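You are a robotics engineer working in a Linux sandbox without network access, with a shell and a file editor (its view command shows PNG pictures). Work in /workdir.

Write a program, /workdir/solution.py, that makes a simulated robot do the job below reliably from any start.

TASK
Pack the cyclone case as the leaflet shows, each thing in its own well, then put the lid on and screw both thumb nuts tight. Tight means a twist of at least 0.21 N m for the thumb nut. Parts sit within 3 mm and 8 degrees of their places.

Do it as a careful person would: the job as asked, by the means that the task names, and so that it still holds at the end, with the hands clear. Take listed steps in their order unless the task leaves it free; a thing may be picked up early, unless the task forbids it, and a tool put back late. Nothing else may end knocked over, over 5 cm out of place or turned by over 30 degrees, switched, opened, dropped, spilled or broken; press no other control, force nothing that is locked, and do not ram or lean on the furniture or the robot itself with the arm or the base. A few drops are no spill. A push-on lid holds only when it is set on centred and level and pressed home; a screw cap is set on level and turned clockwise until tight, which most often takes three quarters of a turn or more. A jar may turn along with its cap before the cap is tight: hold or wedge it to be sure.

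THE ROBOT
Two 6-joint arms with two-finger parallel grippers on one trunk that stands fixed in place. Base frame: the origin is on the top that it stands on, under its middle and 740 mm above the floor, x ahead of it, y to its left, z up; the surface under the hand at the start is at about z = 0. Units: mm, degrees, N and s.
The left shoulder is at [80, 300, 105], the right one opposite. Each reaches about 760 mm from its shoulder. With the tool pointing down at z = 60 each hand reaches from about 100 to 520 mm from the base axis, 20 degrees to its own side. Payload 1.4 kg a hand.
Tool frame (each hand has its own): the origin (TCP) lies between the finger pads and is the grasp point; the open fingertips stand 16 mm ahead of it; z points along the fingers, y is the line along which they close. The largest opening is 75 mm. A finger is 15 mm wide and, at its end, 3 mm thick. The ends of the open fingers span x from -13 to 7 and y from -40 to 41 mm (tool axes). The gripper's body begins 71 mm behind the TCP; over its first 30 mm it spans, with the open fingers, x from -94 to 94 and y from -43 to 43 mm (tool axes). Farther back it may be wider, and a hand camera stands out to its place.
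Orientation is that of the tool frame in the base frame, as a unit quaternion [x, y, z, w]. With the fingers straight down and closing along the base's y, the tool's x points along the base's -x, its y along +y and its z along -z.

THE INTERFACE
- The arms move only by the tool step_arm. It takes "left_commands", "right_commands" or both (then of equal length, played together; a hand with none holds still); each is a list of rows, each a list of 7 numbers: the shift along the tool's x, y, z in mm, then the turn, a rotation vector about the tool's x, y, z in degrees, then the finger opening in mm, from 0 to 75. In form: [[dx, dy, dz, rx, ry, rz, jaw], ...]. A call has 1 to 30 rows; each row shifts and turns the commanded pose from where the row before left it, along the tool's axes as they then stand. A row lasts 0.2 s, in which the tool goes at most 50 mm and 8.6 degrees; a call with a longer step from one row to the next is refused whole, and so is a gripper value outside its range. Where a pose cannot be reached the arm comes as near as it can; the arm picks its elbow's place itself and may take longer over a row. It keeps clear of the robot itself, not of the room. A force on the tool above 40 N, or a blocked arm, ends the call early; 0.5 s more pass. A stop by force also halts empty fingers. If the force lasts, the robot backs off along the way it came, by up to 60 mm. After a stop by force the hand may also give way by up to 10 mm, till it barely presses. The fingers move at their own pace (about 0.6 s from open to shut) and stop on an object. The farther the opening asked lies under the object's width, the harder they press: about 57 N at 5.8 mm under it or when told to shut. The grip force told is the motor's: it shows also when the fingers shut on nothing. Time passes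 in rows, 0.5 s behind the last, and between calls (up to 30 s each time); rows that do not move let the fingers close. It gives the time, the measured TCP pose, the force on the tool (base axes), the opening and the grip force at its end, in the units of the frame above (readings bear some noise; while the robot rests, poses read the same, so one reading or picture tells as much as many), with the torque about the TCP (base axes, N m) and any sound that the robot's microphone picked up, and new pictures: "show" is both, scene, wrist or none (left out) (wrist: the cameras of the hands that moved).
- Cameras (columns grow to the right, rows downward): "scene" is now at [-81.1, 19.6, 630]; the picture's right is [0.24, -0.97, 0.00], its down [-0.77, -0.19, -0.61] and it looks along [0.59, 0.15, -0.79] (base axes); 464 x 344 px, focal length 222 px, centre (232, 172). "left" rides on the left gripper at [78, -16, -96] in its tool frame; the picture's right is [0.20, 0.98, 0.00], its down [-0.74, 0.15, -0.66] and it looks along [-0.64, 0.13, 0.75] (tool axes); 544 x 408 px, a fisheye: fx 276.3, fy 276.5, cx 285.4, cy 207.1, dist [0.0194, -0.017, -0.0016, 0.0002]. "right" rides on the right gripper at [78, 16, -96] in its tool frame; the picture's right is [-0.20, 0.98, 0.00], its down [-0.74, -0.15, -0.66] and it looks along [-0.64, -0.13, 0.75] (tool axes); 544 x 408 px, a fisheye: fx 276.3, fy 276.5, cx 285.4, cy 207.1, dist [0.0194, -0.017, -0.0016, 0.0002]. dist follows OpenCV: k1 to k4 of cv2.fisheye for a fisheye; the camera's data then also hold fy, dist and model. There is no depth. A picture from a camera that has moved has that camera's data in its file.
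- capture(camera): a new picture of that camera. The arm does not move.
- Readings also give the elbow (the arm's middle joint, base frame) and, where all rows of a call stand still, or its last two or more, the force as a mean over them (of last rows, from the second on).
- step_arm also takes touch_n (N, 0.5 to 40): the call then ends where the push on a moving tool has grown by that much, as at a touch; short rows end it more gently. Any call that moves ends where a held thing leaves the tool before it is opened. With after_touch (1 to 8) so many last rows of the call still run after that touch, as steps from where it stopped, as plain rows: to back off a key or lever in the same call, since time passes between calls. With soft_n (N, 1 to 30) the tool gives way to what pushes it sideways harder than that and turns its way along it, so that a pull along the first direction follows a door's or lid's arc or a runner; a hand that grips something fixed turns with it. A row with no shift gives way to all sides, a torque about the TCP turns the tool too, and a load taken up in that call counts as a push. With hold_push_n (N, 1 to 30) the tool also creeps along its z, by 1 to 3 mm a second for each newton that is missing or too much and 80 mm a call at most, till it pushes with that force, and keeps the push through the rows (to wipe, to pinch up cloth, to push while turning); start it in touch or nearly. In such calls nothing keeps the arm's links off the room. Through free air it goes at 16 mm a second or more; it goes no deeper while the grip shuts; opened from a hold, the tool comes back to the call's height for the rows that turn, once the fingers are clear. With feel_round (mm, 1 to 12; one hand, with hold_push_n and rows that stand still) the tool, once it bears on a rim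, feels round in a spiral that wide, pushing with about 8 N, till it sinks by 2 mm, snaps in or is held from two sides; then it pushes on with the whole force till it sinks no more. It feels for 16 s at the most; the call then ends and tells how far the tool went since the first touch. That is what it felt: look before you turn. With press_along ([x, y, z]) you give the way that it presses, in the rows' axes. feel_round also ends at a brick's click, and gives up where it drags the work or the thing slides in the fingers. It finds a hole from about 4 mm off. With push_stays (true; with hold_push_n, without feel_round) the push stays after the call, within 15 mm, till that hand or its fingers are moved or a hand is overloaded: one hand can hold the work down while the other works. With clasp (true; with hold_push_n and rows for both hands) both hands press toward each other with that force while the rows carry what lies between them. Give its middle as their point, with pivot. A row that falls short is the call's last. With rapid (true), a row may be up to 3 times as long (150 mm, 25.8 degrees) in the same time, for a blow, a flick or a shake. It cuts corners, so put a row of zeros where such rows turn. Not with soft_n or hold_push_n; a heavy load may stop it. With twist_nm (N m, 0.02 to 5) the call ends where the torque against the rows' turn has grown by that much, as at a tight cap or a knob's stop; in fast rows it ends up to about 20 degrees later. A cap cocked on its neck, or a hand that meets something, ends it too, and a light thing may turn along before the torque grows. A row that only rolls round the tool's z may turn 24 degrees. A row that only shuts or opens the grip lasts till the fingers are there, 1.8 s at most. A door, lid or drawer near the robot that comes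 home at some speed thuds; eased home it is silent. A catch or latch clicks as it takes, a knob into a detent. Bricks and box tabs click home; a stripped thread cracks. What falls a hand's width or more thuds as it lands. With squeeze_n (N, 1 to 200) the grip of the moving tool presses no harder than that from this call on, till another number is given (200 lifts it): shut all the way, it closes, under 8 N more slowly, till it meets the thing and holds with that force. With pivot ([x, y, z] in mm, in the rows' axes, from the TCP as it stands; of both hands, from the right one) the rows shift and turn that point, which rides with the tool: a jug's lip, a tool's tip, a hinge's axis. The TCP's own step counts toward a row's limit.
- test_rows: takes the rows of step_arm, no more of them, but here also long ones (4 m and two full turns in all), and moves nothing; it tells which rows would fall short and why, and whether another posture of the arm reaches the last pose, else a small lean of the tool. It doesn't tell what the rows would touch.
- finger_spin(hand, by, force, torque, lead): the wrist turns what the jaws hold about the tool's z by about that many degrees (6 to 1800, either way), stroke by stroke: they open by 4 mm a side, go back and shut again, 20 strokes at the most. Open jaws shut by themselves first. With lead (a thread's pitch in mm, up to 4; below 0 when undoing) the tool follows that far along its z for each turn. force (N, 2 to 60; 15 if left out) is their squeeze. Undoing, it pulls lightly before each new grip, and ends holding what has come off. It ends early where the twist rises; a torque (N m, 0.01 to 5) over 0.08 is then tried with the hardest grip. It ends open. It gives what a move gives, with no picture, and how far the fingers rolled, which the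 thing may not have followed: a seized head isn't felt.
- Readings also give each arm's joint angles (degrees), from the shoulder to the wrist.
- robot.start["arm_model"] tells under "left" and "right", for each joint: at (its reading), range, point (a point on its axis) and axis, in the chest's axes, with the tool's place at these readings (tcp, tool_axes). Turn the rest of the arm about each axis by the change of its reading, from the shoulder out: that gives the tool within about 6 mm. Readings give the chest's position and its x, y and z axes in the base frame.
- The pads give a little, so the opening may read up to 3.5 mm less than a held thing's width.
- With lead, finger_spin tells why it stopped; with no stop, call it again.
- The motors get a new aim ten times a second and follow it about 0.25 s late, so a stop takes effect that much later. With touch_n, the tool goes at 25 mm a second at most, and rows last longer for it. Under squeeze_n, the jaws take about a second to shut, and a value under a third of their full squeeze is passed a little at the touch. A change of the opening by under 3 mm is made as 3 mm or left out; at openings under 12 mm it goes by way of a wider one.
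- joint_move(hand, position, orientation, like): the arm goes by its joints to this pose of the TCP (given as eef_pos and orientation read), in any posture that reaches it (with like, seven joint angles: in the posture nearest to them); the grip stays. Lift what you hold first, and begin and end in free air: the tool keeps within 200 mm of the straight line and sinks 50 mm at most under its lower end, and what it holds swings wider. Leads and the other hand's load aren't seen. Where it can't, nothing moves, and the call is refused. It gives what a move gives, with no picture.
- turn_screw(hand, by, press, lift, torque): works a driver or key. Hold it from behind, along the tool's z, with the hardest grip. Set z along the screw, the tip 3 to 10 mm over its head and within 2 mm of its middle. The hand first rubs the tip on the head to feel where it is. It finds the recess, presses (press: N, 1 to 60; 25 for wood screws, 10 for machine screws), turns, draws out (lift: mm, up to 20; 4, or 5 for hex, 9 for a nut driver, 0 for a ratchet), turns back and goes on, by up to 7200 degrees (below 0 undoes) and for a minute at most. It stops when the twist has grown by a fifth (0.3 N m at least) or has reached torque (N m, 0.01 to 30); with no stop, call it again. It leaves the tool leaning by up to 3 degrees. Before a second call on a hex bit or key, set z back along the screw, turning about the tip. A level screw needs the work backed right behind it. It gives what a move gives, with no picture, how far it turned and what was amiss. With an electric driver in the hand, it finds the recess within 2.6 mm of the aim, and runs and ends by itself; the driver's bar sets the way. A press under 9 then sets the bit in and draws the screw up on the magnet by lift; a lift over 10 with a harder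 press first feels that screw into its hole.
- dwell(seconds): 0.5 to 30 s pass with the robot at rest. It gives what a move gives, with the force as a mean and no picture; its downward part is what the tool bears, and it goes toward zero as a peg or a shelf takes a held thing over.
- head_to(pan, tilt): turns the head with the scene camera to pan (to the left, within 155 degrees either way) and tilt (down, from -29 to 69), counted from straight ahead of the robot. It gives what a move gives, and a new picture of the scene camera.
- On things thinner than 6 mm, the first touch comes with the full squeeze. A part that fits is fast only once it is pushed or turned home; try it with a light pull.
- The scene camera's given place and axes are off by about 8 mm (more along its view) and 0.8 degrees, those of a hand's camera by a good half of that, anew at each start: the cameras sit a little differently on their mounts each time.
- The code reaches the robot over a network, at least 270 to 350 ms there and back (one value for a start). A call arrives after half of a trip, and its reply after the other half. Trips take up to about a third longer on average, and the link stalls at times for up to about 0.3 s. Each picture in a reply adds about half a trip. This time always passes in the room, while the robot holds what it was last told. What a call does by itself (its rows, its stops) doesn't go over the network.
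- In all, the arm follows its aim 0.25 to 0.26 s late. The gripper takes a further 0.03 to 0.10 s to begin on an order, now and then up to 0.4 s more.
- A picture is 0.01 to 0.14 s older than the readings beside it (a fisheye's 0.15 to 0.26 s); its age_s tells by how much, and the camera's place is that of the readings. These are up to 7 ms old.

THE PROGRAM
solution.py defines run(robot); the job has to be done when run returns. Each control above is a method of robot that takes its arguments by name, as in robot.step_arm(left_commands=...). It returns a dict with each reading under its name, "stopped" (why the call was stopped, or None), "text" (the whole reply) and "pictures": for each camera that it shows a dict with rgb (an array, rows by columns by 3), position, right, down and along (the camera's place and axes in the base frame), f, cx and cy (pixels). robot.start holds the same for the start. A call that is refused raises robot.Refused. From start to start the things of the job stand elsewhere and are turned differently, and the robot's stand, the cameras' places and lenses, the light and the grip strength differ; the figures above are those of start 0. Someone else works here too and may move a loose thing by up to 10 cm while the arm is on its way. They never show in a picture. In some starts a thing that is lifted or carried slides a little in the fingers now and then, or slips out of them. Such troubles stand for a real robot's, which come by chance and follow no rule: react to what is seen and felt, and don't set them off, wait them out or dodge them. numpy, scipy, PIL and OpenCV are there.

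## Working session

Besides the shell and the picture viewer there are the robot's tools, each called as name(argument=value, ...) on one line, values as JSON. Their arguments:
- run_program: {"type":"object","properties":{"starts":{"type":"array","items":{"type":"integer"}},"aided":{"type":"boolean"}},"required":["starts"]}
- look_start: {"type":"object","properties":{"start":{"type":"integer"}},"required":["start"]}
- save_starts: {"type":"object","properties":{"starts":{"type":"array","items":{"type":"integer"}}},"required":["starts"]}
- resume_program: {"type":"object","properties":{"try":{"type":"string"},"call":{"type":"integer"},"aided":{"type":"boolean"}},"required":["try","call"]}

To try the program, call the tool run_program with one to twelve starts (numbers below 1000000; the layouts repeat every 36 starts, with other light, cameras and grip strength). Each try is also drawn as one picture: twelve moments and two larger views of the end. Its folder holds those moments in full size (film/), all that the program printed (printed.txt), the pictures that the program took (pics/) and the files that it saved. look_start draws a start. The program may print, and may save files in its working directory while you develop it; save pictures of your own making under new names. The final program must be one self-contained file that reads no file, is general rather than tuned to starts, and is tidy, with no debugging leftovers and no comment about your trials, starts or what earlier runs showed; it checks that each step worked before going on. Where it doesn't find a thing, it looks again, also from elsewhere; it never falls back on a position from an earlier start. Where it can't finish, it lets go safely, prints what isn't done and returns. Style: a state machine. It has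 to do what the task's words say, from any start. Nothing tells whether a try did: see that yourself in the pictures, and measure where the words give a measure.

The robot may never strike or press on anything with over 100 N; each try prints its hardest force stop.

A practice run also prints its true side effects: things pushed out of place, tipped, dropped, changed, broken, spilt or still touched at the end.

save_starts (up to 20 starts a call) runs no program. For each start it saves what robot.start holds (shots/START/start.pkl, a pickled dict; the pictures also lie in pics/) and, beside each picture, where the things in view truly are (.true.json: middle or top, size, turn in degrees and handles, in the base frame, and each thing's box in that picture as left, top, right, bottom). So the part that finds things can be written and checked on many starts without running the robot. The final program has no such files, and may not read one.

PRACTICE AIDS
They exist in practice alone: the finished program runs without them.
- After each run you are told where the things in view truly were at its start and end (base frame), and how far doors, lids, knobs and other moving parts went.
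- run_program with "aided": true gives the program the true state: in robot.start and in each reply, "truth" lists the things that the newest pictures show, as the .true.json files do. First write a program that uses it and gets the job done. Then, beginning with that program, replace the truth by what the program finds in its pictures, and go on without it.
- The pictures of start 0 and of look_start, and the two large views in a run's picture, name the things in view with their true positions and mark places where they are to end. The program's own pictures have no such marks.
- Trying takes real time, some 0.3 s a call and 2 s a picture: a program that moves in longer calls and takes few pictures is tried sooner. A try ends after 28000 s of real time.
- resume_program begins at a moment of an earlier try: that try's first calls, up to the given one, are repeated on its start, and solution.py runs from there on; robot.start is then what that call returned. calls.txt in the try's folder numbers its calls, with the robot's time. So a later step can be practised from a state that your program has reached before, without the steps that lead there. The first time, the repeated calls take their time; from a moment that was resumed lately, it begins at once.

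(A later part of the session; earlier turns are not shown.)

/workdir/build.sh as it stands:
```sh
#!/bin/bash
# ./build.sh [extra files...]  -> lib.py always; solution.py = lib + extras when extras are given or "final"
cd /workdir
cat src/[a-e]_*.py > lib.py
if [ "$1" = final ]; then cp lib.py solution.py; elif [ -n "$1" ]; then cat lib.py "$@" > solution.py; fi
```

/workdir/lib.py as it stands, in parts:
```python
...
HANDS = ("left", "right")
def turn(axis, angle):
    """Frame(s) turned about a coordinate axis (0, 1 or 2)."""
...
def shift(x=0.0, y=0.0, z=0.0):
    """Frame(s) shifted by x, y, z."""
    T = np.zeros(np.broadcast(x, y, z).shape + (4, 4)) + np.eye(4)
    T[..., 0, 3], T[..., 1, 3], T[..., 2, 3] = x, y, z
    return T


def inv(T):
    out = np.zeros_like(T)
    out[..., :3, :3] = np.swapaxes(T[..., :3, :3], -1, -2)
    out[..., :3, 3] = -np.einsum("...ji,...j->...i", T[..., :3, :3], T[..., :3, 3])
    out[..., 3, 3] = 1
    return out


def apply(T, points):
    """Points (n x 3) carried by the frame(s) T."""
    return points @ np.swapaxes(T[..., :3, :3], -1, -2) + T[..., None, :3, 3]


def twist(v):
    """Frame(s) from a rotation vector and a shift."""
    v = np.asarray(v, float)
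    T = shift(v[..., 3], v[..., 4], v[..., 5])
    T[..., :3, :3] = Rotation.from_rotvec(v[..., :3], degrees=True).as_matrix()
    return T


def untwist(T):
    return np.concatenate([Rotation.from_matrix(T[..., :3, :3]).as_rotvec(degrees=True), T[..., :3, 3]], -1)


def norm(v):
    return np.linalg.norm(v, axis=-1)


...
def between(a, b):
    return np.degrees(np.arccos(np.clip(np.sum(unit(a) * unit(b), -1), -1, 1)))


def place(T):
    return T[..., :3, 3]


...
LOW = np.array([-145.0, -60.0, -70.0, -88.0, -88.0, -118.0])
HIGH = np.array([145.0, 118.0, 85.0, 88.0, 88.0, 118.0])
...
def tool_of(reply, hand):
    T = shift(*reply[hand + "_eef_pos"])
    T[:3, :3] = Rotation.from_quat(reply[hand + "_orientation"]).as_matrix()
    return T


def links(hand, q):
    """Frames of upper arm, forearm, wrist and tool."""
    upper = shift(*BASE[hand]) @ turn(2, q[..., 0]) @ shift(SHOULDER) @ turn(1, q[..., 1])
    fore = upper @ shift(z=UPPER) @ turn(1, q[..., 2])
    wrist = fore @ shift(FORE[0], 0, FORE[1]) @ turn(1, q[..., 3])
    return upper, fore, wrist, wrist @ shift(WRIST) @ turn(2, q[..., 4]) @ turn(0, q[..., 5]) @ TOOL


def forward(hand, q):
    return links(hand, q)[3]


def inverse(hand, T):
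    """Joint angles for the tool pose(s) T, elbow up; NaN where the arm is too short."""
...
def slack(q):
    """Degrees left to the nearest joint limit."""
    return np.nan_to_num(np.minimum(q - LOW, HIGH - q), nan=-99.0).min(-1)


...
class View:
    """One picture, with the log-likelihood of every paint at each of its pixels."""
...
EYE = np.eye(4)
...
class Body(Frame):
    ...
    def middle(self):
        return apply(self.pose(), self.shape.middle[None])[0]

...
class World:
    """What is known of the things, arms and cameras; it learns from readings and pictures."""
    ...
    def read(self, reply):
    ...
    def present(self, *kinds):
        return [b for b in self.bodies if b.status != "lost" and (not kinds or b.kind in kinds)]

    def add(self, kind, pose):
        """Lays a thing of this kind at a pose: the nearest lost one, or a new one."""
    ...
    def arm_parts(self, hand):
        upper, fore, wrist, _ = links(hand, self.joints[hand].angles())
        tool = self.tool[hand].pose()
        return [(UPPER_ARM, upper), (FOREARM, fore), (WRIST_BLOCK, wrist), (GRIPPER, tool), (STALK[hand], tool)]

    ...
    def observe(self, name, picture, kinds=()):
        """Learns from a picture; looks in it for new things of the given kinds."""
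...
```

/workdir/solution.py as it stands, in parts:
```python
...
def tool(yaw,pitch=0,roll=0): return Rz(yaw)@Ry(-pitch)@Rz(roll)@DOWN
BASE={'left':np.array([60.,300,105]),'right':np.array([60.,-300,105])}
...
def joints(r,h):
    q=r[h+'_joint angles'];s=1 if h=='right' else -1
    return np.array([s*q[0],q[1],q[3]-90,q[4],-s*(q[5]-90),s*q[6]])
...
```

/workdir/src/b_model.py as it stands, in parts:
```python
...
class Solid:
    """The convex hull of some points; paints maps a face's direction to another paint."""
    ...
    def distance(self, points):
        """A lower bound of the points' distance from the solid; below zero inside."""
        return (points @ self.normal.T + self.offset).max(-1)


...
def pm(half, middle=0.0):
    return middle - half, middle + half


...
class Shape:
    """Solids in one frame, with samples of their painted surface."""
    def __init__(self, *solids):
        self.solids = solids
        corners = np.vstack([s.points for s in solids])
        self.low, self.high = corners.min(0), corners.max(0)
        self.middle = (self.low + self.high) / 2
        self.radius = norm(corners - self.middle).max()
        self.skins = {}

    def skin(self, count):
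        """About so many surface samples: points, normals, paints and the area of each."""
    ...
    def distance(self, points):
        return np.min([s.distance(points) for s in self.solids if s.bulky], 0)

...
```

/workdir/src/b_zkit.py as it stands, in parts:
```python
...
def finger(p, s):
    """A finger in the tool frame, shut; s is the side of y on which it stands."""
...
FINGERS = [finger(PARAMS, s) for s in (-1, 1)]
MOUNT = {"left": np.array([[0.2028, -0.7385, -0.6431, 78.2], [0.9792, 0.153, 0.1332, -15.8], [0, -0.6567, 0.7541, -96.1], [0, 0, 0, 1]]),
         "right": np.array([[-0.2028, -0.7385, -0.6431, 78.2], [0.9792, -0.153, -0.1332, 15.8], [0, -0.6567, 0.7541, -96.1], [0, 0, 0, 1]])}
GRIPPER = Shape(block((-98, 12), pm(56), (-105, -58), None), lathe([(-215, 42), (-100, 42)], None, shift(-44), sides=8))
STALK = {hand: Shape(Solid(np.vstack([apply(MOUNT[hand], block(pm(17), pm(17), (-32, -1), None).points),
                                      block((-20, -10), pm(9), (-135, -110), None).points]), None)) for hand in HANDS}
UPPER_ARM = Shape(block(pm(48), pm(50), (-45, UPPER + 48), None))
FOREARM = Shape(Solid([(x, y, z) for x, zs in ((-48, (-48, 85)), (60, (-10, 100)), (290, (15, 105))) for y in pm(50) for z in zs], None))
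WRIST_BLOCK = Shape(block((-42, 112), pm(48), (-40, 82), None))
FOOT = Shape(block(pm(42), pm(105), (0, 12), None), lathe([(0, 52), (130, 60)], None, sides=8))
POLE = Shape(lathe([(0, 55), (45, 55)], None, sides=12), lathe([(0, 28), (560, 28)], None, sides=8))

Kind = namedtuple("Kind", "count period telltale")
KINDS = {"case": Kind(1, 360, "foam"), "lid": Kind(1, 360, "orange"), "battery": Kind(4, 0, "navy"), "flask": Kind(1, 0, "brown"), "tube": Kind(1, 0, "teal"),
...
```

View /workdir/v/m.png

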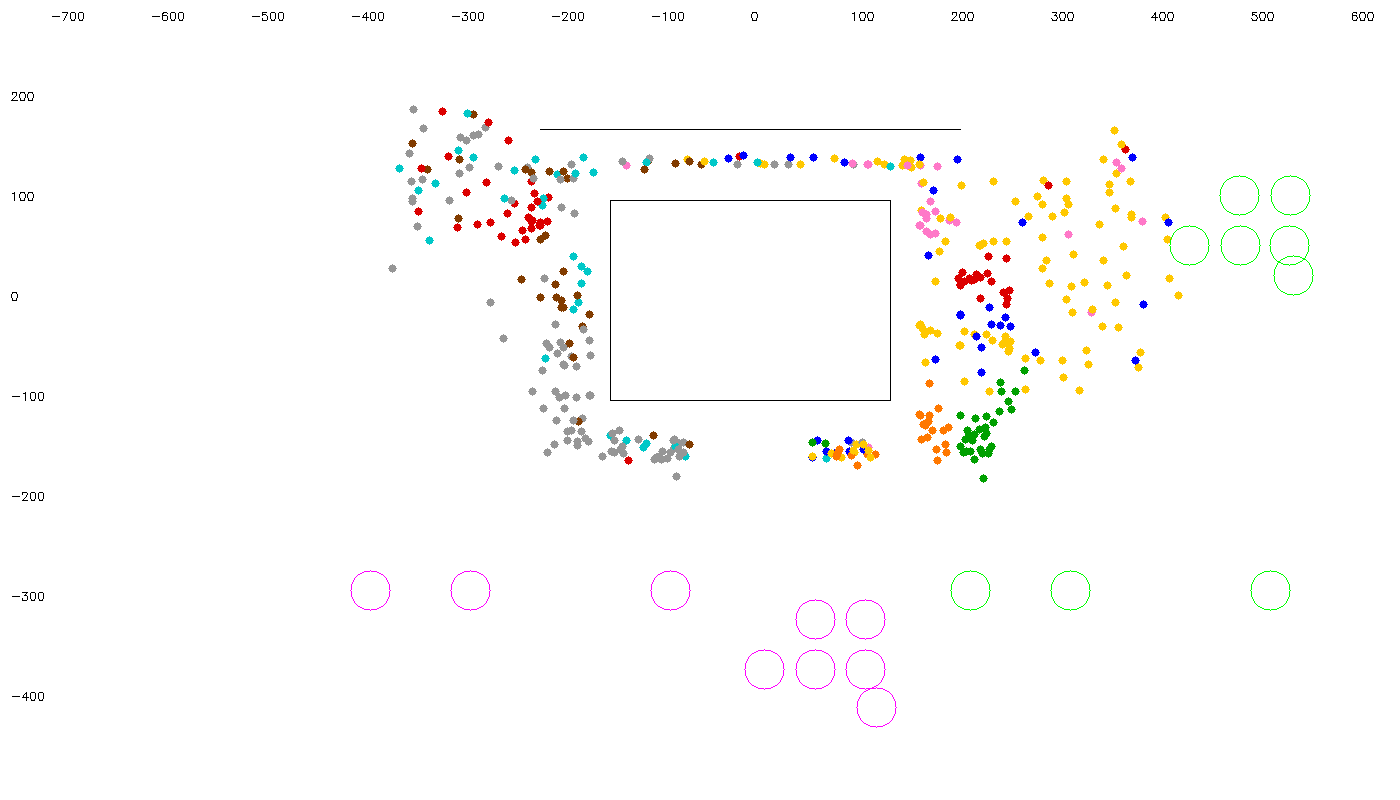

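```bash
cd /workdir; cat > src/d_move.py <<'E'
# ---------------------------------------------------------------- room to move

FAR = 30.0


def cloud(shape, count):
    """Corners and surface samples of a shape."""
    corners = np.vstack([s.points[::1 + len(s.points) // 20] for s in shape.solids if s.bulky])
    return np.vstack([corners, shape.skin(count)[0]])


FINGER_CLOUDS = [cloud(Shape(*finger.solids[:2]), 200) for finger in FINGERS]
HAND_CLOUD = {hand: np.vstack([cloud(GRIPPER, 220), cloud(STALK[hand], 110)]) for hand in HANDS}
LINK_CLOUDS = [cloud(UPPER_ARM, 40), cloud(FOREARM, 90), cloud(WRIST_BLOCK, 60)]


class Room:
    """How clear one arm, and what it holds, stays of everything else."""

    def __init__(self, world, hand, without=(), extra=(), load=None):
        self.hand, self.load = hand, load
        other = HANDS[hand == "left"]
        self.parts = [(BULK.get(b.kind, b.shape), b.pose()) for b in world.present() if b not in without and b.status != "held"]
        self.parts += [(POLE, EYE), (FOOT, shift(*BASE[other][:2])), *extra]
        self.foot = [(FOOT, shift(*BASE[hand][:2]))]
        self.other_arm = world.arm_parts(other)

    @staticmethod
    def gaps(points, parts):
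        """For each row of points, the least distance to the parts, FAR at most."""
        flat = points.reshape(-1, 3)
        x, y, z = np.float32(flat.T)
        gap = np.full(len(flat), FAR)
        for shape, pose in parts:
            corners = apply(pose, shape.box)
            low, high = corners.min(0) - FAR, corners.max(0) + FAR
            i = np.flatnonzero((z < high[2]) & (x > low[0]) & (x < high[0]) & (y > low[1]) & (y < high[1]))
            if len(i):
                gap[i] = np.minimum(gap[i], shape.distance(apply(inv(pose), flat[i])))
        return gap.reshape(points.shape[:-1]).min(-1)

    def around(self, points):
        return np.minimum(self.gaps(points, self.parts + self.foot), points[..., 2].min(-1) + 2)

    def fingers(self, tools, opening):
        return self.around(apply(tools, np.vstack([c + side * opening / 2 * Y for c, side in zip(FINGER_CLOUDS, (-1, 1))])))

    def rest(self, q, other_arm=False):
        """Clearance of all but the fingers; links farther from the fingertips need more."""
        *frames, tools = links(self.hand, q)
        hand = apply(tools, HAND_CLOUD[self.hand])
        arm = np.concatenate([apply(f, c) for f, c in zip(frames, LINK_CLOUDS)], -2)
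        gap = np.minimum(self.around(hand) - 2, self.gaps(arm, self.parts) - 8)
        if other_arm:
            gap = np.minimum(gap, self.gaps(np.concatenate([hand, arm], -2), self.other_arm) - 10)
        return gap

    def clearance(self, q, opening):
        tools = forward(self.hand, q)
        gap = np.minimum(self.rest(q, True), self.fingers(tools, opening))
        if self.load is not None:
            gap = np.minimum(gap, self.around(apply(tools, self.load)))
        return gap

    def route(self, start, goal, opening):
        """Joint angles along a clear way through the air, or None."""
        ends = self.clearance(np.array([start, goal]), opening)
        tucked = [np.array([[q[0], shoulder, elbow, 80, 0, q[5]] for q in (start, goal)])
                  for shoulder, elbow in ((20, -35), (0, -15), (-20, 5), (-10, -35), (-35, -5), (-45, 15), (-35, -40))]
        lifted = [np.array([start, goal]) - (0, shoulder, elbow, 0, 0, 0) for shoulder, elbow in ((6, 3), (14, 4), (24, -6), (24, 10))]
        ways = [[start, goal]] + [[start, *via[pick], goal] for via in lifted + tucked for pick in ([0], [1], [0, 1])]
        ways += [[start, up[0], *via, up[1], goal] for up in lifted[1:3] for via in tucked]
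        best, most = None, -6.0
        for way in sorted(ways, key=lambda w: norm(np.diff(w, axis=0)).sum()):
            if slack(np.array(way[1:-1] or way[1:])).min() < 0:
                continue
            path = resample(self.hand, np.array(way), 22, 8)
            spots = place(forward(self.hand, path))
            wanted = np.minimum(18, np.minimum(*(end + 0.15 * norm(spots - spots[k]) for end, k in zip(ends - 1, (0, -1)))))
            gap = self.clearance(path, opening)
            spare = np.min(gap - wanted)
            if spare >= 0:
                return path
            if spare > most and gap.min() > min(*ends, 6) - 1:
                best, most = path, spare
        return best


def resample(hand, way, step, swing):
    """Joint angles along straight joint moves, at most so many mm and degrees of the tool apart."""
    dense = np.vstack([np.linspace(a, b, 8, endpoint=False) for a, b in zip(way, way[1:])] + [way[-1]])
    tools = forward(hand, dense)
    moves = untwist(inv(tools[:-1]) @ tools[1:])
    run = np.r_[0, np.cumsum(np.maximum(norm(moves[:, 3:]) / step, norm(moves[:, :3]) / swing) + 1e-9)]
    at = np.linspace(0, run[-1], int(np.ceil(run[-1])) + 1)
    return np.stack([np.interp(at, run, joint) for joint in dense.T], -1)


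def line(start, goal, count=8):
    """Poses along a straight move."""
    share = np.linspace(0, 1, count + 1)[:, None]
    return start @ twist(share * untwist(inv(start) @ goal))


def viewpoints(room, target, distance, opening, now, shun=()):
    """Joint angles from which the hand's camera sees a point from above, the best first."""
    bearing, tilt, roll = (a.ravel() for a in np.meshgrid(np.arange(0, 360, 20), (8, 18, 28, 38, 48, 58), np.arange(0, 360, 20)))
    sight = shift(*target) @ turn(2, bearing) @ turn(1, 180 - tilt) @ shift(z=-distance)
    q = inverse(room.hand, sight @ turn(2, roll) @ turn(0, -14) @ inv(MOUNT[room.hand]))
    cost = tilt + 0.04 * norm(q - now)
    for eye in shun:
        cost += np.maximum(0, 35 - between(place(sight) - target, eye - target)) * 2
    i = np.flatnonzero(slack(q) > 4)
    i = i[np.argsort(cost[i])][:150]
    return q[i[room.clearance(q[i], opening) > 18]] if len(i) else q[i]


# ---------------------------------------------------------------- moving

PLAY = np.array([0.3, 0.75, 0.75, 0.45, 0.3, 0.38])


class Arm:
    """Drives one arm to true poses, making up for its joint errors, droop and friction."""

    def __init__(self, robot, world, hand):
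        self.robot, self.world, self.hand = robot, world, hand
        self.joints, self.tool = world.joints[hand], world.tool[hand]
        self.reply, self.jaw = robot.start, 75.0
        self.aim = forward(hand, self.joints.read)
        self.droop, self.way = np.zeros(6), np.zeros(6)

    def pose(self):
        return self.tool.pose()

    def angles(self, poses=None):
        """The joint angles that would give the tool pose(s) if the arm had no errors."""
        q = inverse(self.hand, self.pose() if poses is None else poses)
        return self.joints.angles() if poses is None and np.isnan(q).any() else q

    def take(self, reply):
        self.reply = reply
        self.world.read(reply)
        return reply

    def rows(self, rows, **options):
        """Plays rows of shifts and turns; tells whether they ran to their end."""
        rows = [[*map(float, row[3:]), *map(float, row[:3]), float(self.jaw)] for row in rows]
        return not self.take(self.robot.step_arm(**{self.hand + "_commands": rows}, **options))["stopped"]

    def follow(self, path, step=40.0, **options):
        """Goes through true joint angles; tells whether it got to their end."""
        before = self.joints.read
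        wanted = resample(self.hand, path, step, 6.5)[1:] - (self.angles() - before)
        aims, mark, way = [], before, self.way
        for q in wanted:
            moves = abs(q - mark) > 0.03
            way, mark = np.where(moves, np.sign(q - mark), way), np.where(moves, q, mark)
            aims.append(np.clip(q + self.droop + PLAY * way, LOW - 1, HIGH + 1))
        start = inverse(self.hand, self.aim)
        aims = [start if norm(start - before) < 10 else before] + aims
        aims = np.vstack([resample(self.hand, np.array(pair), 48, 8.2)[1:] for pair in zip(aims, aims[1:])])
        poses = np.concatenate([self.aim[None], forward(self.hand, aims)])
        rows = untwist(inv(poses[:-1]) @ poses[1:])
        for k in range(0, len(rows), 30):
            if not self.rows(rows[k:k + 30], **options) or "out of reach" in self.reply["text"]:
                self.forget()
                return False
        self.aim = poses[-1]
        moved = (self.joints.read - before != 0) & (abs(self.joints.read - before) > 0.06)
        self.droop = np.where(moved, aims[-1] - self.joints.read - PLAY * way, self.droop)
        self.way = way
        return True

    def forget(self):
        """Takes the commanded pose to be the read one, after the robot has changed it."""
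        self.aim = forward(self.hand, self.joints.read)
        self.droop, self.way = np.zeros(6), np.zeros(6)

    def straight(self, goal, step=20.0, **options):
        path = self.angles(line(self.pose(), goal))
        path[0] = self.angles()
        return slack(path[1:]).min() > -2.5 and self.follow(path, step, **options)

    def look(self, kinds=()):
        picture = self.take(self.robot.capture(camera=self.hand))["pictures"][self.hand]
        return self.world.observe(self.hand, picture, kinds)


E
python - <<'E'
s=open('/workdir/src/b_model.py').read()
s=s.replace('''        self.skins = {}
''','''        self.box = np.stack(np.meshgrid(*zip(self.low, self.high)), -1).reshape(-1, 3)
        self.skins = {}
''')
open('/workdir/src/b_model.py','w').write(s)
s=open('/workdir/src/b_zkit.py').read()
s=s.replace('''Kind = namedtuple''','''BULK = {"leaflet": Shape(Solid([(x, y, z) for x in pm(212) for y, z in ((-98, 0), (38, 267), (48, 267), (110, 0))], None))}
Kind = namedtuple''')
open('/workdir/src/b_zkit.py','w').write(s)
E
cat > spy.py <<'E'


# ---- dev only
import pickle, time, traceback
np.set_printoptions(precision=2, suppress=True, linewidth=170)
NAME = {'cyclone case': 'case', 'large battery': 'battery', 'tablet tube': 'tube', 'antiseptic flask': 'flask', 'pocket radio': 'radio', 'pocket torch': 'torch', 'flat sardine tin': 'tin', 'storm candle': 'candle', 'storm matchbox': 'matchbox', 'bandage roll': 'bandage', 'orange lid': 'lid'}
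def tpose(t): return shift(t['centre'][0], t['centre'][1], t['foot_top_z'][0]) @ turn(2, t['yaw'])
class Spy:
    def __init__(s, robot):
        s.rb = robot; s.start = robot.start; s.Refused = robot.Refused; s.f = open('calls.pkl', 'wb'); s.n = 0; s.keep('start', {}, robot.start); s.truth = robot.start.get('truth')
    def keep(s, name, k, r):
        r = dict(r); r['pictures'] = {c: {a: b for a, b in p.items() if a != 'rgb'} for c, p in r.get('pictures', {}).items()}
        pickle.dump((name, k, r), s.f); s.f.flush()
    def __getattr__(s, name):
        def call(**k):
            r = getattr(s.rb, name)(**k); s.n += 1; s.keep(name, k, r); s.truth = r.get('truth'); s.last = r
            return r
        return call
LOG = None
def log(*a):
    global LOG
    LOG = LOG or open('log.txt', 'w'); print(*a, file=LOG, flush=True)
E
cat > x1.py <<'E'
def run(robot):
    rb=Spy(robot);w=World(rb.start);arms={h:Arm(rb,w,h) for h in HANDS}
    for c,p in rb.start['pictures'].items(): View(w.lens[c],p)
    T={}
    for t in rb.truth:
        if t['name'] in NAME:
            b=w.add(NAME[t['name']],tpose(t))
            if b.kind=='case': C=tpose(t);w.add('leaflet',C@shift(y=268))
    w.add('lid',C@shift(-370,-90))
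    def go(a,q):
        p=Room(w,a.hand).route(a.angles(),q,75)
        if p is None: log('no route',a.hand,q);return False
        ok=a.follow(p);log(a.hand,'err',a.joints.read-q,'way',a.way,'droop',a.droop,ok,a.reply['stopped'],len(p));return True
    park={'left':np.array([70,-20,5,80,0,0.]),'right':np.array([-70,-20,5,80,0,0.])}
    rng=np.random.default_rng(int(abs(rb.start['left_eef_pos'][0]*10)))
    go(arms['right'],park['right'])
    for h,aims in(('left',[(-40,0),(-230,80),(-300,-100),(-60,-150)]),('right',[(60,0),(280,60),(220,-120),(60,140)])):
        a=arms[h]
        aims=[(apply(C,np.array([[x,y,20.]]))[0],330) for x,y in aims]
        mine=[b for b in w.bodies if b.kind not in('leaflet','battery','candle') and norm(b.middle()-BASE[h])<norm(b.middle()-BASE[HANDS[h=='left']])+100]
        aims+=[(mine[i].middle(),175) for i in rng.permutation(len(mine))[:4]]
        for p,d in aims:
            for dd in(d,d+50,d+100):
                Q=viewpoints(Room(w,h),p,dd,75,a.angles())
                if len(Q): break
            log('aim',p,dd,len(Q),Q[:1])
            if len(Q) and go(a,Q[0]): a.take(rb.capture(camera=h))
        go(a,park[h])
    rb.capture(camera='scene')
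E
./build.sh spy.py x1.py
cat > fake.py <<'E'
"""A kinematic stand-in for the robot, to shake out errors before a real try."""
from dv import *
import sys,importlib.util
class Fake:
    class Refused(Exception): pass
    def __init__(s,n):
        s.start=pickle.load(open(f'/workdir/shots/{n}/start.pkl','rb'));s.start['truth']=json.load(open(f'/workdir/shots/{n}/pics/000_scene.true.json'))['things']
        s.T={h:tool_of(s.start,h) for h in HANDS};s.r=dict(s.start);s.t=0
    def out(s):
        for h in HANDS:
            q=inverse(h,s.T[h]);k=1 if h=='right' else -1
            s.r[h+'_eef_pos']=place(s.T[h]).tolist();s.r[h+'_orientation']=Rotation.from_matrix(s.T[h][:3,:3]).as_quat().tolist()
            s.r[h+'_joint angles']=[k*q[0],q[1],0,q[2]+90,q[3],90-k*q[4],k*q[5]]
        s.r.update(stopped=None,text='',t=s.t);return dict(s.r)
    def step_arm(s,**k):
        for h in HANDS:
            for r in k.get(h+'_commands',[]):
                assert norm(r[:3])<=50 and norm(r[3:6])<=8.6,r
                s.T[h]=s.T[h]@twist([*r[3:6],*r[:3]]);s.r[h+'_width']=r[6];s.t+=.2
        s.t+=.9;return s.out()
    def capture(s,camera): return s.out()
if __name__=='__main__':
    sp=importlib.util.spec_from_file_location('sol','/workdir/solution.py');m=importlib.util.module_from_spec(sp);sp.loader.exec_module(m)
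    os.makedirs('/tmp/f',exist_ok=True);os.chdir('/tmp/f')
    for n in sys.argv[1:]:
        f=Fake(n);t=time.time();m.run(f);print(n,'sim',f.t,'cpu',time.time()-t)
E
python fake.py 0 3; cat /tmp/f/log.txt
```

```text
0 sim 66.40000000000029 cpu 0.6386077404022217
3 sim 40.900000000000006 cpu 0.8791515827178955
right err [-0.3  -0.75  0.75 -0.45 -0.3   0.38] way [-1. -1.  1. -1. -1.  1.] droop [ 0.3   0.75 -0.75  0.45  0.3  -0.38] True None 19
aim [431.28 148.28  20.  ] 330 150 [[  0.94  13.77 -13.75  82.9  -29.9  -77.42]]
left err [ 0.3  -0.75  0.75  0.45 -0.3  -0.38] way [ 1. -1.  1.  1. -1. -1.] droop [-0.3   0.75 -0.75 -0.45  0.3   0.38] True None 12
aim [622.2  226.07  20.  ] 330 138 [[  8.4   29.53 -29.74  66.17 -28.98 -92.04]]
left err [ 0.   1.5 -1.5 -0.9  0.6  0. ] way [ 1.  1. -1. -1.  1. -1.] droop [-0.3  -0.75  0.75  0.45 -0.3   0.38] True None 9
aim [544.42 402.84  20.  ] 330 148 [[ 29.41  31.19 -38.1   83.55 -27.84 -90.39]]
left err [ 0.    0.   -0.    0.9  -0.    0.76] way [ 1.  1. -1.  1.  1.  1.] droop [-0.3  -0.75  0.75 -0.45 -0.3  -0.38] True None 9
aim [339.36 268.49  20.  ] 330 89 [[   9.85  -15.07    9.6    81.78  -15.39 -109.35]]
left err [-0.6  -1.5   1.5  -0.9   0.   -0.76] way [-1. -1.  1. -1.  1. -1.] droop [ 0.3   0.75 -0.75  0.45 -0.3   0.38] True None 12
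aim [202.   81.   14.5] 175 19 [[-31.18 -10.89  42.31  53.4  -18.53 -89.99]]
left err [ 0.    1.5  -0.   -0.   -0.6   0.76] way [-1.  1.  1. -1. -1.  1.] droop [ 0.3  -0.75 -0.75  0.45  0.3  -0.38] True None 13
aim [600.99 445.27  43.5 ] 225 108 [[  28.45   33.73  -21.06   54.29  -23.91 -113.3 ]]
left err [ 0.6  -0.    0.    0.9   0.   -0.76] way [ 1.  1.  1.  1. -1. -1.] droop [-0.3  -0.75 -0.75 -0.45  0.3   0.38] True None 31
aim [265. -39.  30.] 225 112 [[-35.47  19.53   0.69  68.35 -30.62 -95.98]]
left err [-0.6  -1.5  -0.    0.    0.    0.76] way [-1. -1.  1.  1. -1.  1.] droop [ 0.3   0.75 -0.75 -0.45  0.3  -0.38] True None 32
aim [416. -59.  27.] 175 35 [[ -27.75   35.46   -9.3    52.69  -30.97 -110.63]]
left err [ 0.6   1.5  -0.   -0.9   0.   -0.76] way [ 1.  1.  1. -1. -1. -1.] droop [-0.3  -0.75 -0.75  0.45  0.3   0.38] True None 11
left err [-0.   -1.5  -0.    0.9   0.6   0.76] way [ 1. -1.  1.  1.  1.  1.] droop [-0.3   0.75 -0.75 -0.45 -0.3  -0.38] True None 38
aim [360.57  77.57  20.  ] 330 110 [[ 31.87  25.79 -28.39  79.21  30.14  92.29]]
right err [ 0.6  1.5  0.  -0.   0.6  0. ] way [ 1.  1.  1. -1.  1.  1.] droop [-0.3  -0.75 -0.75  0.45 -0.3  -0.38] True None 35
aim [ 247.44 -120.42   20.  ] 330 44 [[ 23.29 -22.25  15.25  82.59  17.72 102.39]]
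right err [-0.6 -1.5  0.   0.9 -0.6  0. ] way [-1. -1.  1.  1. -1.  1.] droop [ 0.3   0.75 -0.75 -0.45  0.3  -0.38] True None 11
aim [162.58  49.29  20.  ] 330 94 [[ 44.65  -6.98  12.02  69.94  31.94 107.61]]
right err [ 0.6  1.5 -1.5 -0.9  0.6 -0. ] way [ 1.  1. -1. -1.  1.  1.] droop [-0.3  -0.75  0.75  0.45 -0.3  -0.38] True None 8
aim [459.57 -21.42  20.  ] 330 105 [[ 20.76  23.44 -27.72  76.83  22.41 100.61]]
right err [-0.6  -0.    0.    0.9  -0.6  -0.76] way [-1.  1. -1.  1. -1. -1.] droop [ 0.3  -0.75  0.75 -0.45  0.3   0.38] True None 13
aim [416. -59.  27.] 175 2 [[ 44.94  30.6  -13.2   70.43  -9.56 -96.21]]
right err [ 0.6  0.   1.5 -0.9 -0.  -0. ] way [ 1.  1.  1. -1. -1. -1.] droop [-0.3  -0.75 -0.75  0.45  0.3   0.38] True None 32
aim [ 265. -127.   27.] 175 26 [[ 6.42 -2.02 37.53 54.82 30.65 62.8 ]]
right err [-0.6   0.   -0.    0.    0.6   0.76] way [-1.  1.  1. -1.  1.  1.] droop [ 0.3  -0.75 -0.75  0.45 -0.3  -0.38] True None 35
aim [265. -39.  30.] 225 115 [[21.42  0.52 25.19 59.18 33.86 80.29]]
right err [ 0.6 -0.  -1.5  0.9  0.   0. ] way [ 1.  1. -1.  1.  1.  1.] droop [-0.3  -0.75  0.75 -0.45 -0.3  -0.38] True None 6
right err [-0.6  -1.5  -0.    0.   -0.6  -0.76] way [-1. -1. -1.  1. -1. -1.] droop [ 0.3   0.75  0.75 -0.45  0.3   0.38] True None 28
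right err [-0.3  -0.75  0.75 -0.45 -0.3  -0.38] way [-1. -1.  1. -1. -1. -1.] droop [ 0.3   0.75 -0.75  0.45  0.3   0.38] True None 19
aim [350. -40.  20.] 330 64 [[-25.99  22.81 -23.26  82.33 -33.33 -85.74]]
left err [-0.3  -0.75 -0.75  0.45 -0.3  -0.38] way [-1. -1. -1.  1. -1. -1.] droop [ 0.3   0.75  0.75 -0.45  0.3   0.38] True None 16
aim [430. 150.  20.] 330 52 [[ -4.24  13.63 -16.65  83.71 -23.7  -82.7 ]]
left err [0.6  0.   1.5  0.   0.6  0.76] way [ 1. -1.  1.  1.  1.  1.] droop [-0.3   0.75 -0.75 -0.45 -0.3  -0.38] True None 9
aim [250. 220.  20.] 430 0 []
aim [200. -20.  20.] 330 34 [[ -46.37  -29.68   30.27   59.05  -22.2  -106.6 ]]
no route left [ -46.37  -29.68   30.27   59.05  -22.2  -106.6 ]
aim [443. 139.  30.] 175 1 [[ -14.56   12.83   11.99   51.56   -4.64 -111.3 ]]
left err [-0.6   0.   -0.   -0.9   0.   -0.76] way [-1. -1.  1. -1.  1. -1.] droop [ 0.3   0.75 -0.75  0.45 -0.3   0.38] True None 8
aim [260.  290.   43.5] 225 32 [[  26.72  -35.49   38.96   76.82  -16.66 -113.33]]
no route left [  26.72  -35.49   38.96   76.82  -16.66 -113.33]
aim [410. 241.  33.] 175 3 [[  6.3   33.64 -15.37  81.67 -16.53 -50.88]]
left err [ 0.6   1.5   0.    0.9  -0.6   0.76] way [ 1.  1.  1.  1. -1.  1.] droop [-0.3  -0.75 -0.75 -0.45  0.3  -0.38] True None 12
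aim [355.   93.   32.5] 175 12 [[-12.76  16.57  12.39  62.56 -25.32 -92.52]]
left err [-0.6  -0.    0.   -0.9   0.   -0.76] way [-1.  1.  1. -1. -1. -1.] droop [ 0.3  -0.75 -0.75  0.45  0.3   0.38] True None 13
left err [ 0.6  -1.5  -0.    0.9   0.6   0.76] way [ 1. -1.  1.  1.  1.  1.] droop [-0.3   0.75 -0.75 -0.45 -0.3  -0.38] True None 48
aim [ 350. -140.   20.] 330 132 [[-2.38 -2.13  5.22 82.11 32.41 75.82]]
right err [ 0.6   1.5  -1.5   0.9   0.6   0.76] way [ 1.  1. -1.  1.  1.  1.] droop [-0.3  -0.75  0.75 -0.45 -0.3  -0.38] True None 20
aim [ 410. -360.   20.] 330 149 [[-28.78  -0.6   -0.5   78.87  22.4   90.15]]
right err [-0.6  0.  -0.  -0.9 -0.6 -0. ] way [-1.  1. -1. -1. -1.  1.] droop [ 0.3  -0.75  0.75  0.45  0.3  -0.38] True None 10
aim [ 230. -300.   20.] 430 0 []
aim [ 490. -140.   20.] 330 144 [[ -0.87  14.73 -11.89  70.99  30.55 100.89]]
right err [ 0.6  0.  -0.   0.   0.6  0. ] way [ 1.  1. -1. -1.  1.  1.] droop [-0.3  -0.75  0.75  0.45 -0.3  -0.38] True None 10
aim [ 235.  -259.    14.5] 225 107 [[-20.68  -6.    28.9   80.68  18.36  56.87]]
right err [-0.6  -1.5   1.5   0.9  -0.6  -0.76] way [-1. -1.  1.  1. -1. -1.] droop [ 0.3   0.75 -0.75 -0.45  0.3   0.38] True None 13
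aim [ 232.   -305.02   30.5 ] 175 14 [[-33.53   1.09  31.05  73.99  19.85  20.13]]
right err [ 0.   1.5 -0.  -0.9  0.6  0. ] way [-1.  1.  1. -1.  1. -1.] droop [ 0.3  -0.75 -0.75  0.45 -0.3   0.38] True None 6
aim [ 325. -330.   27.] 175 32 [[-34.55  12.36  20.33  67.33  26.41  39.47]]
right err [ 0.   -0.   -1.5  -0.    0.    0.76] way [-1.  1. -1. -1.  1.  1.] droop [ 0.3  -0.75  0.75  0.45 -0.3  -0.38] True None 5
aim [ 485. -250.   27.] 175 59 [[-11.38  33.53 -11.5   65.8   25.28  65.6 ]]
right err [ 0.6  0.   1.5  0.  -0.6 -0. ] way [ 1.  1.  1. -1. -1.  1.] droop [-0.3  -0.75 -0.75  0.45  0.3  -0.38] True None 14
right err [-0.6  -1.5   0.    0.9   0.   -0.76] way [-1. -1.  1.  1. -1. -1.] droop [ 0.3   0.75 -0.75 -0.45  0.3   0.38] True None 23
```

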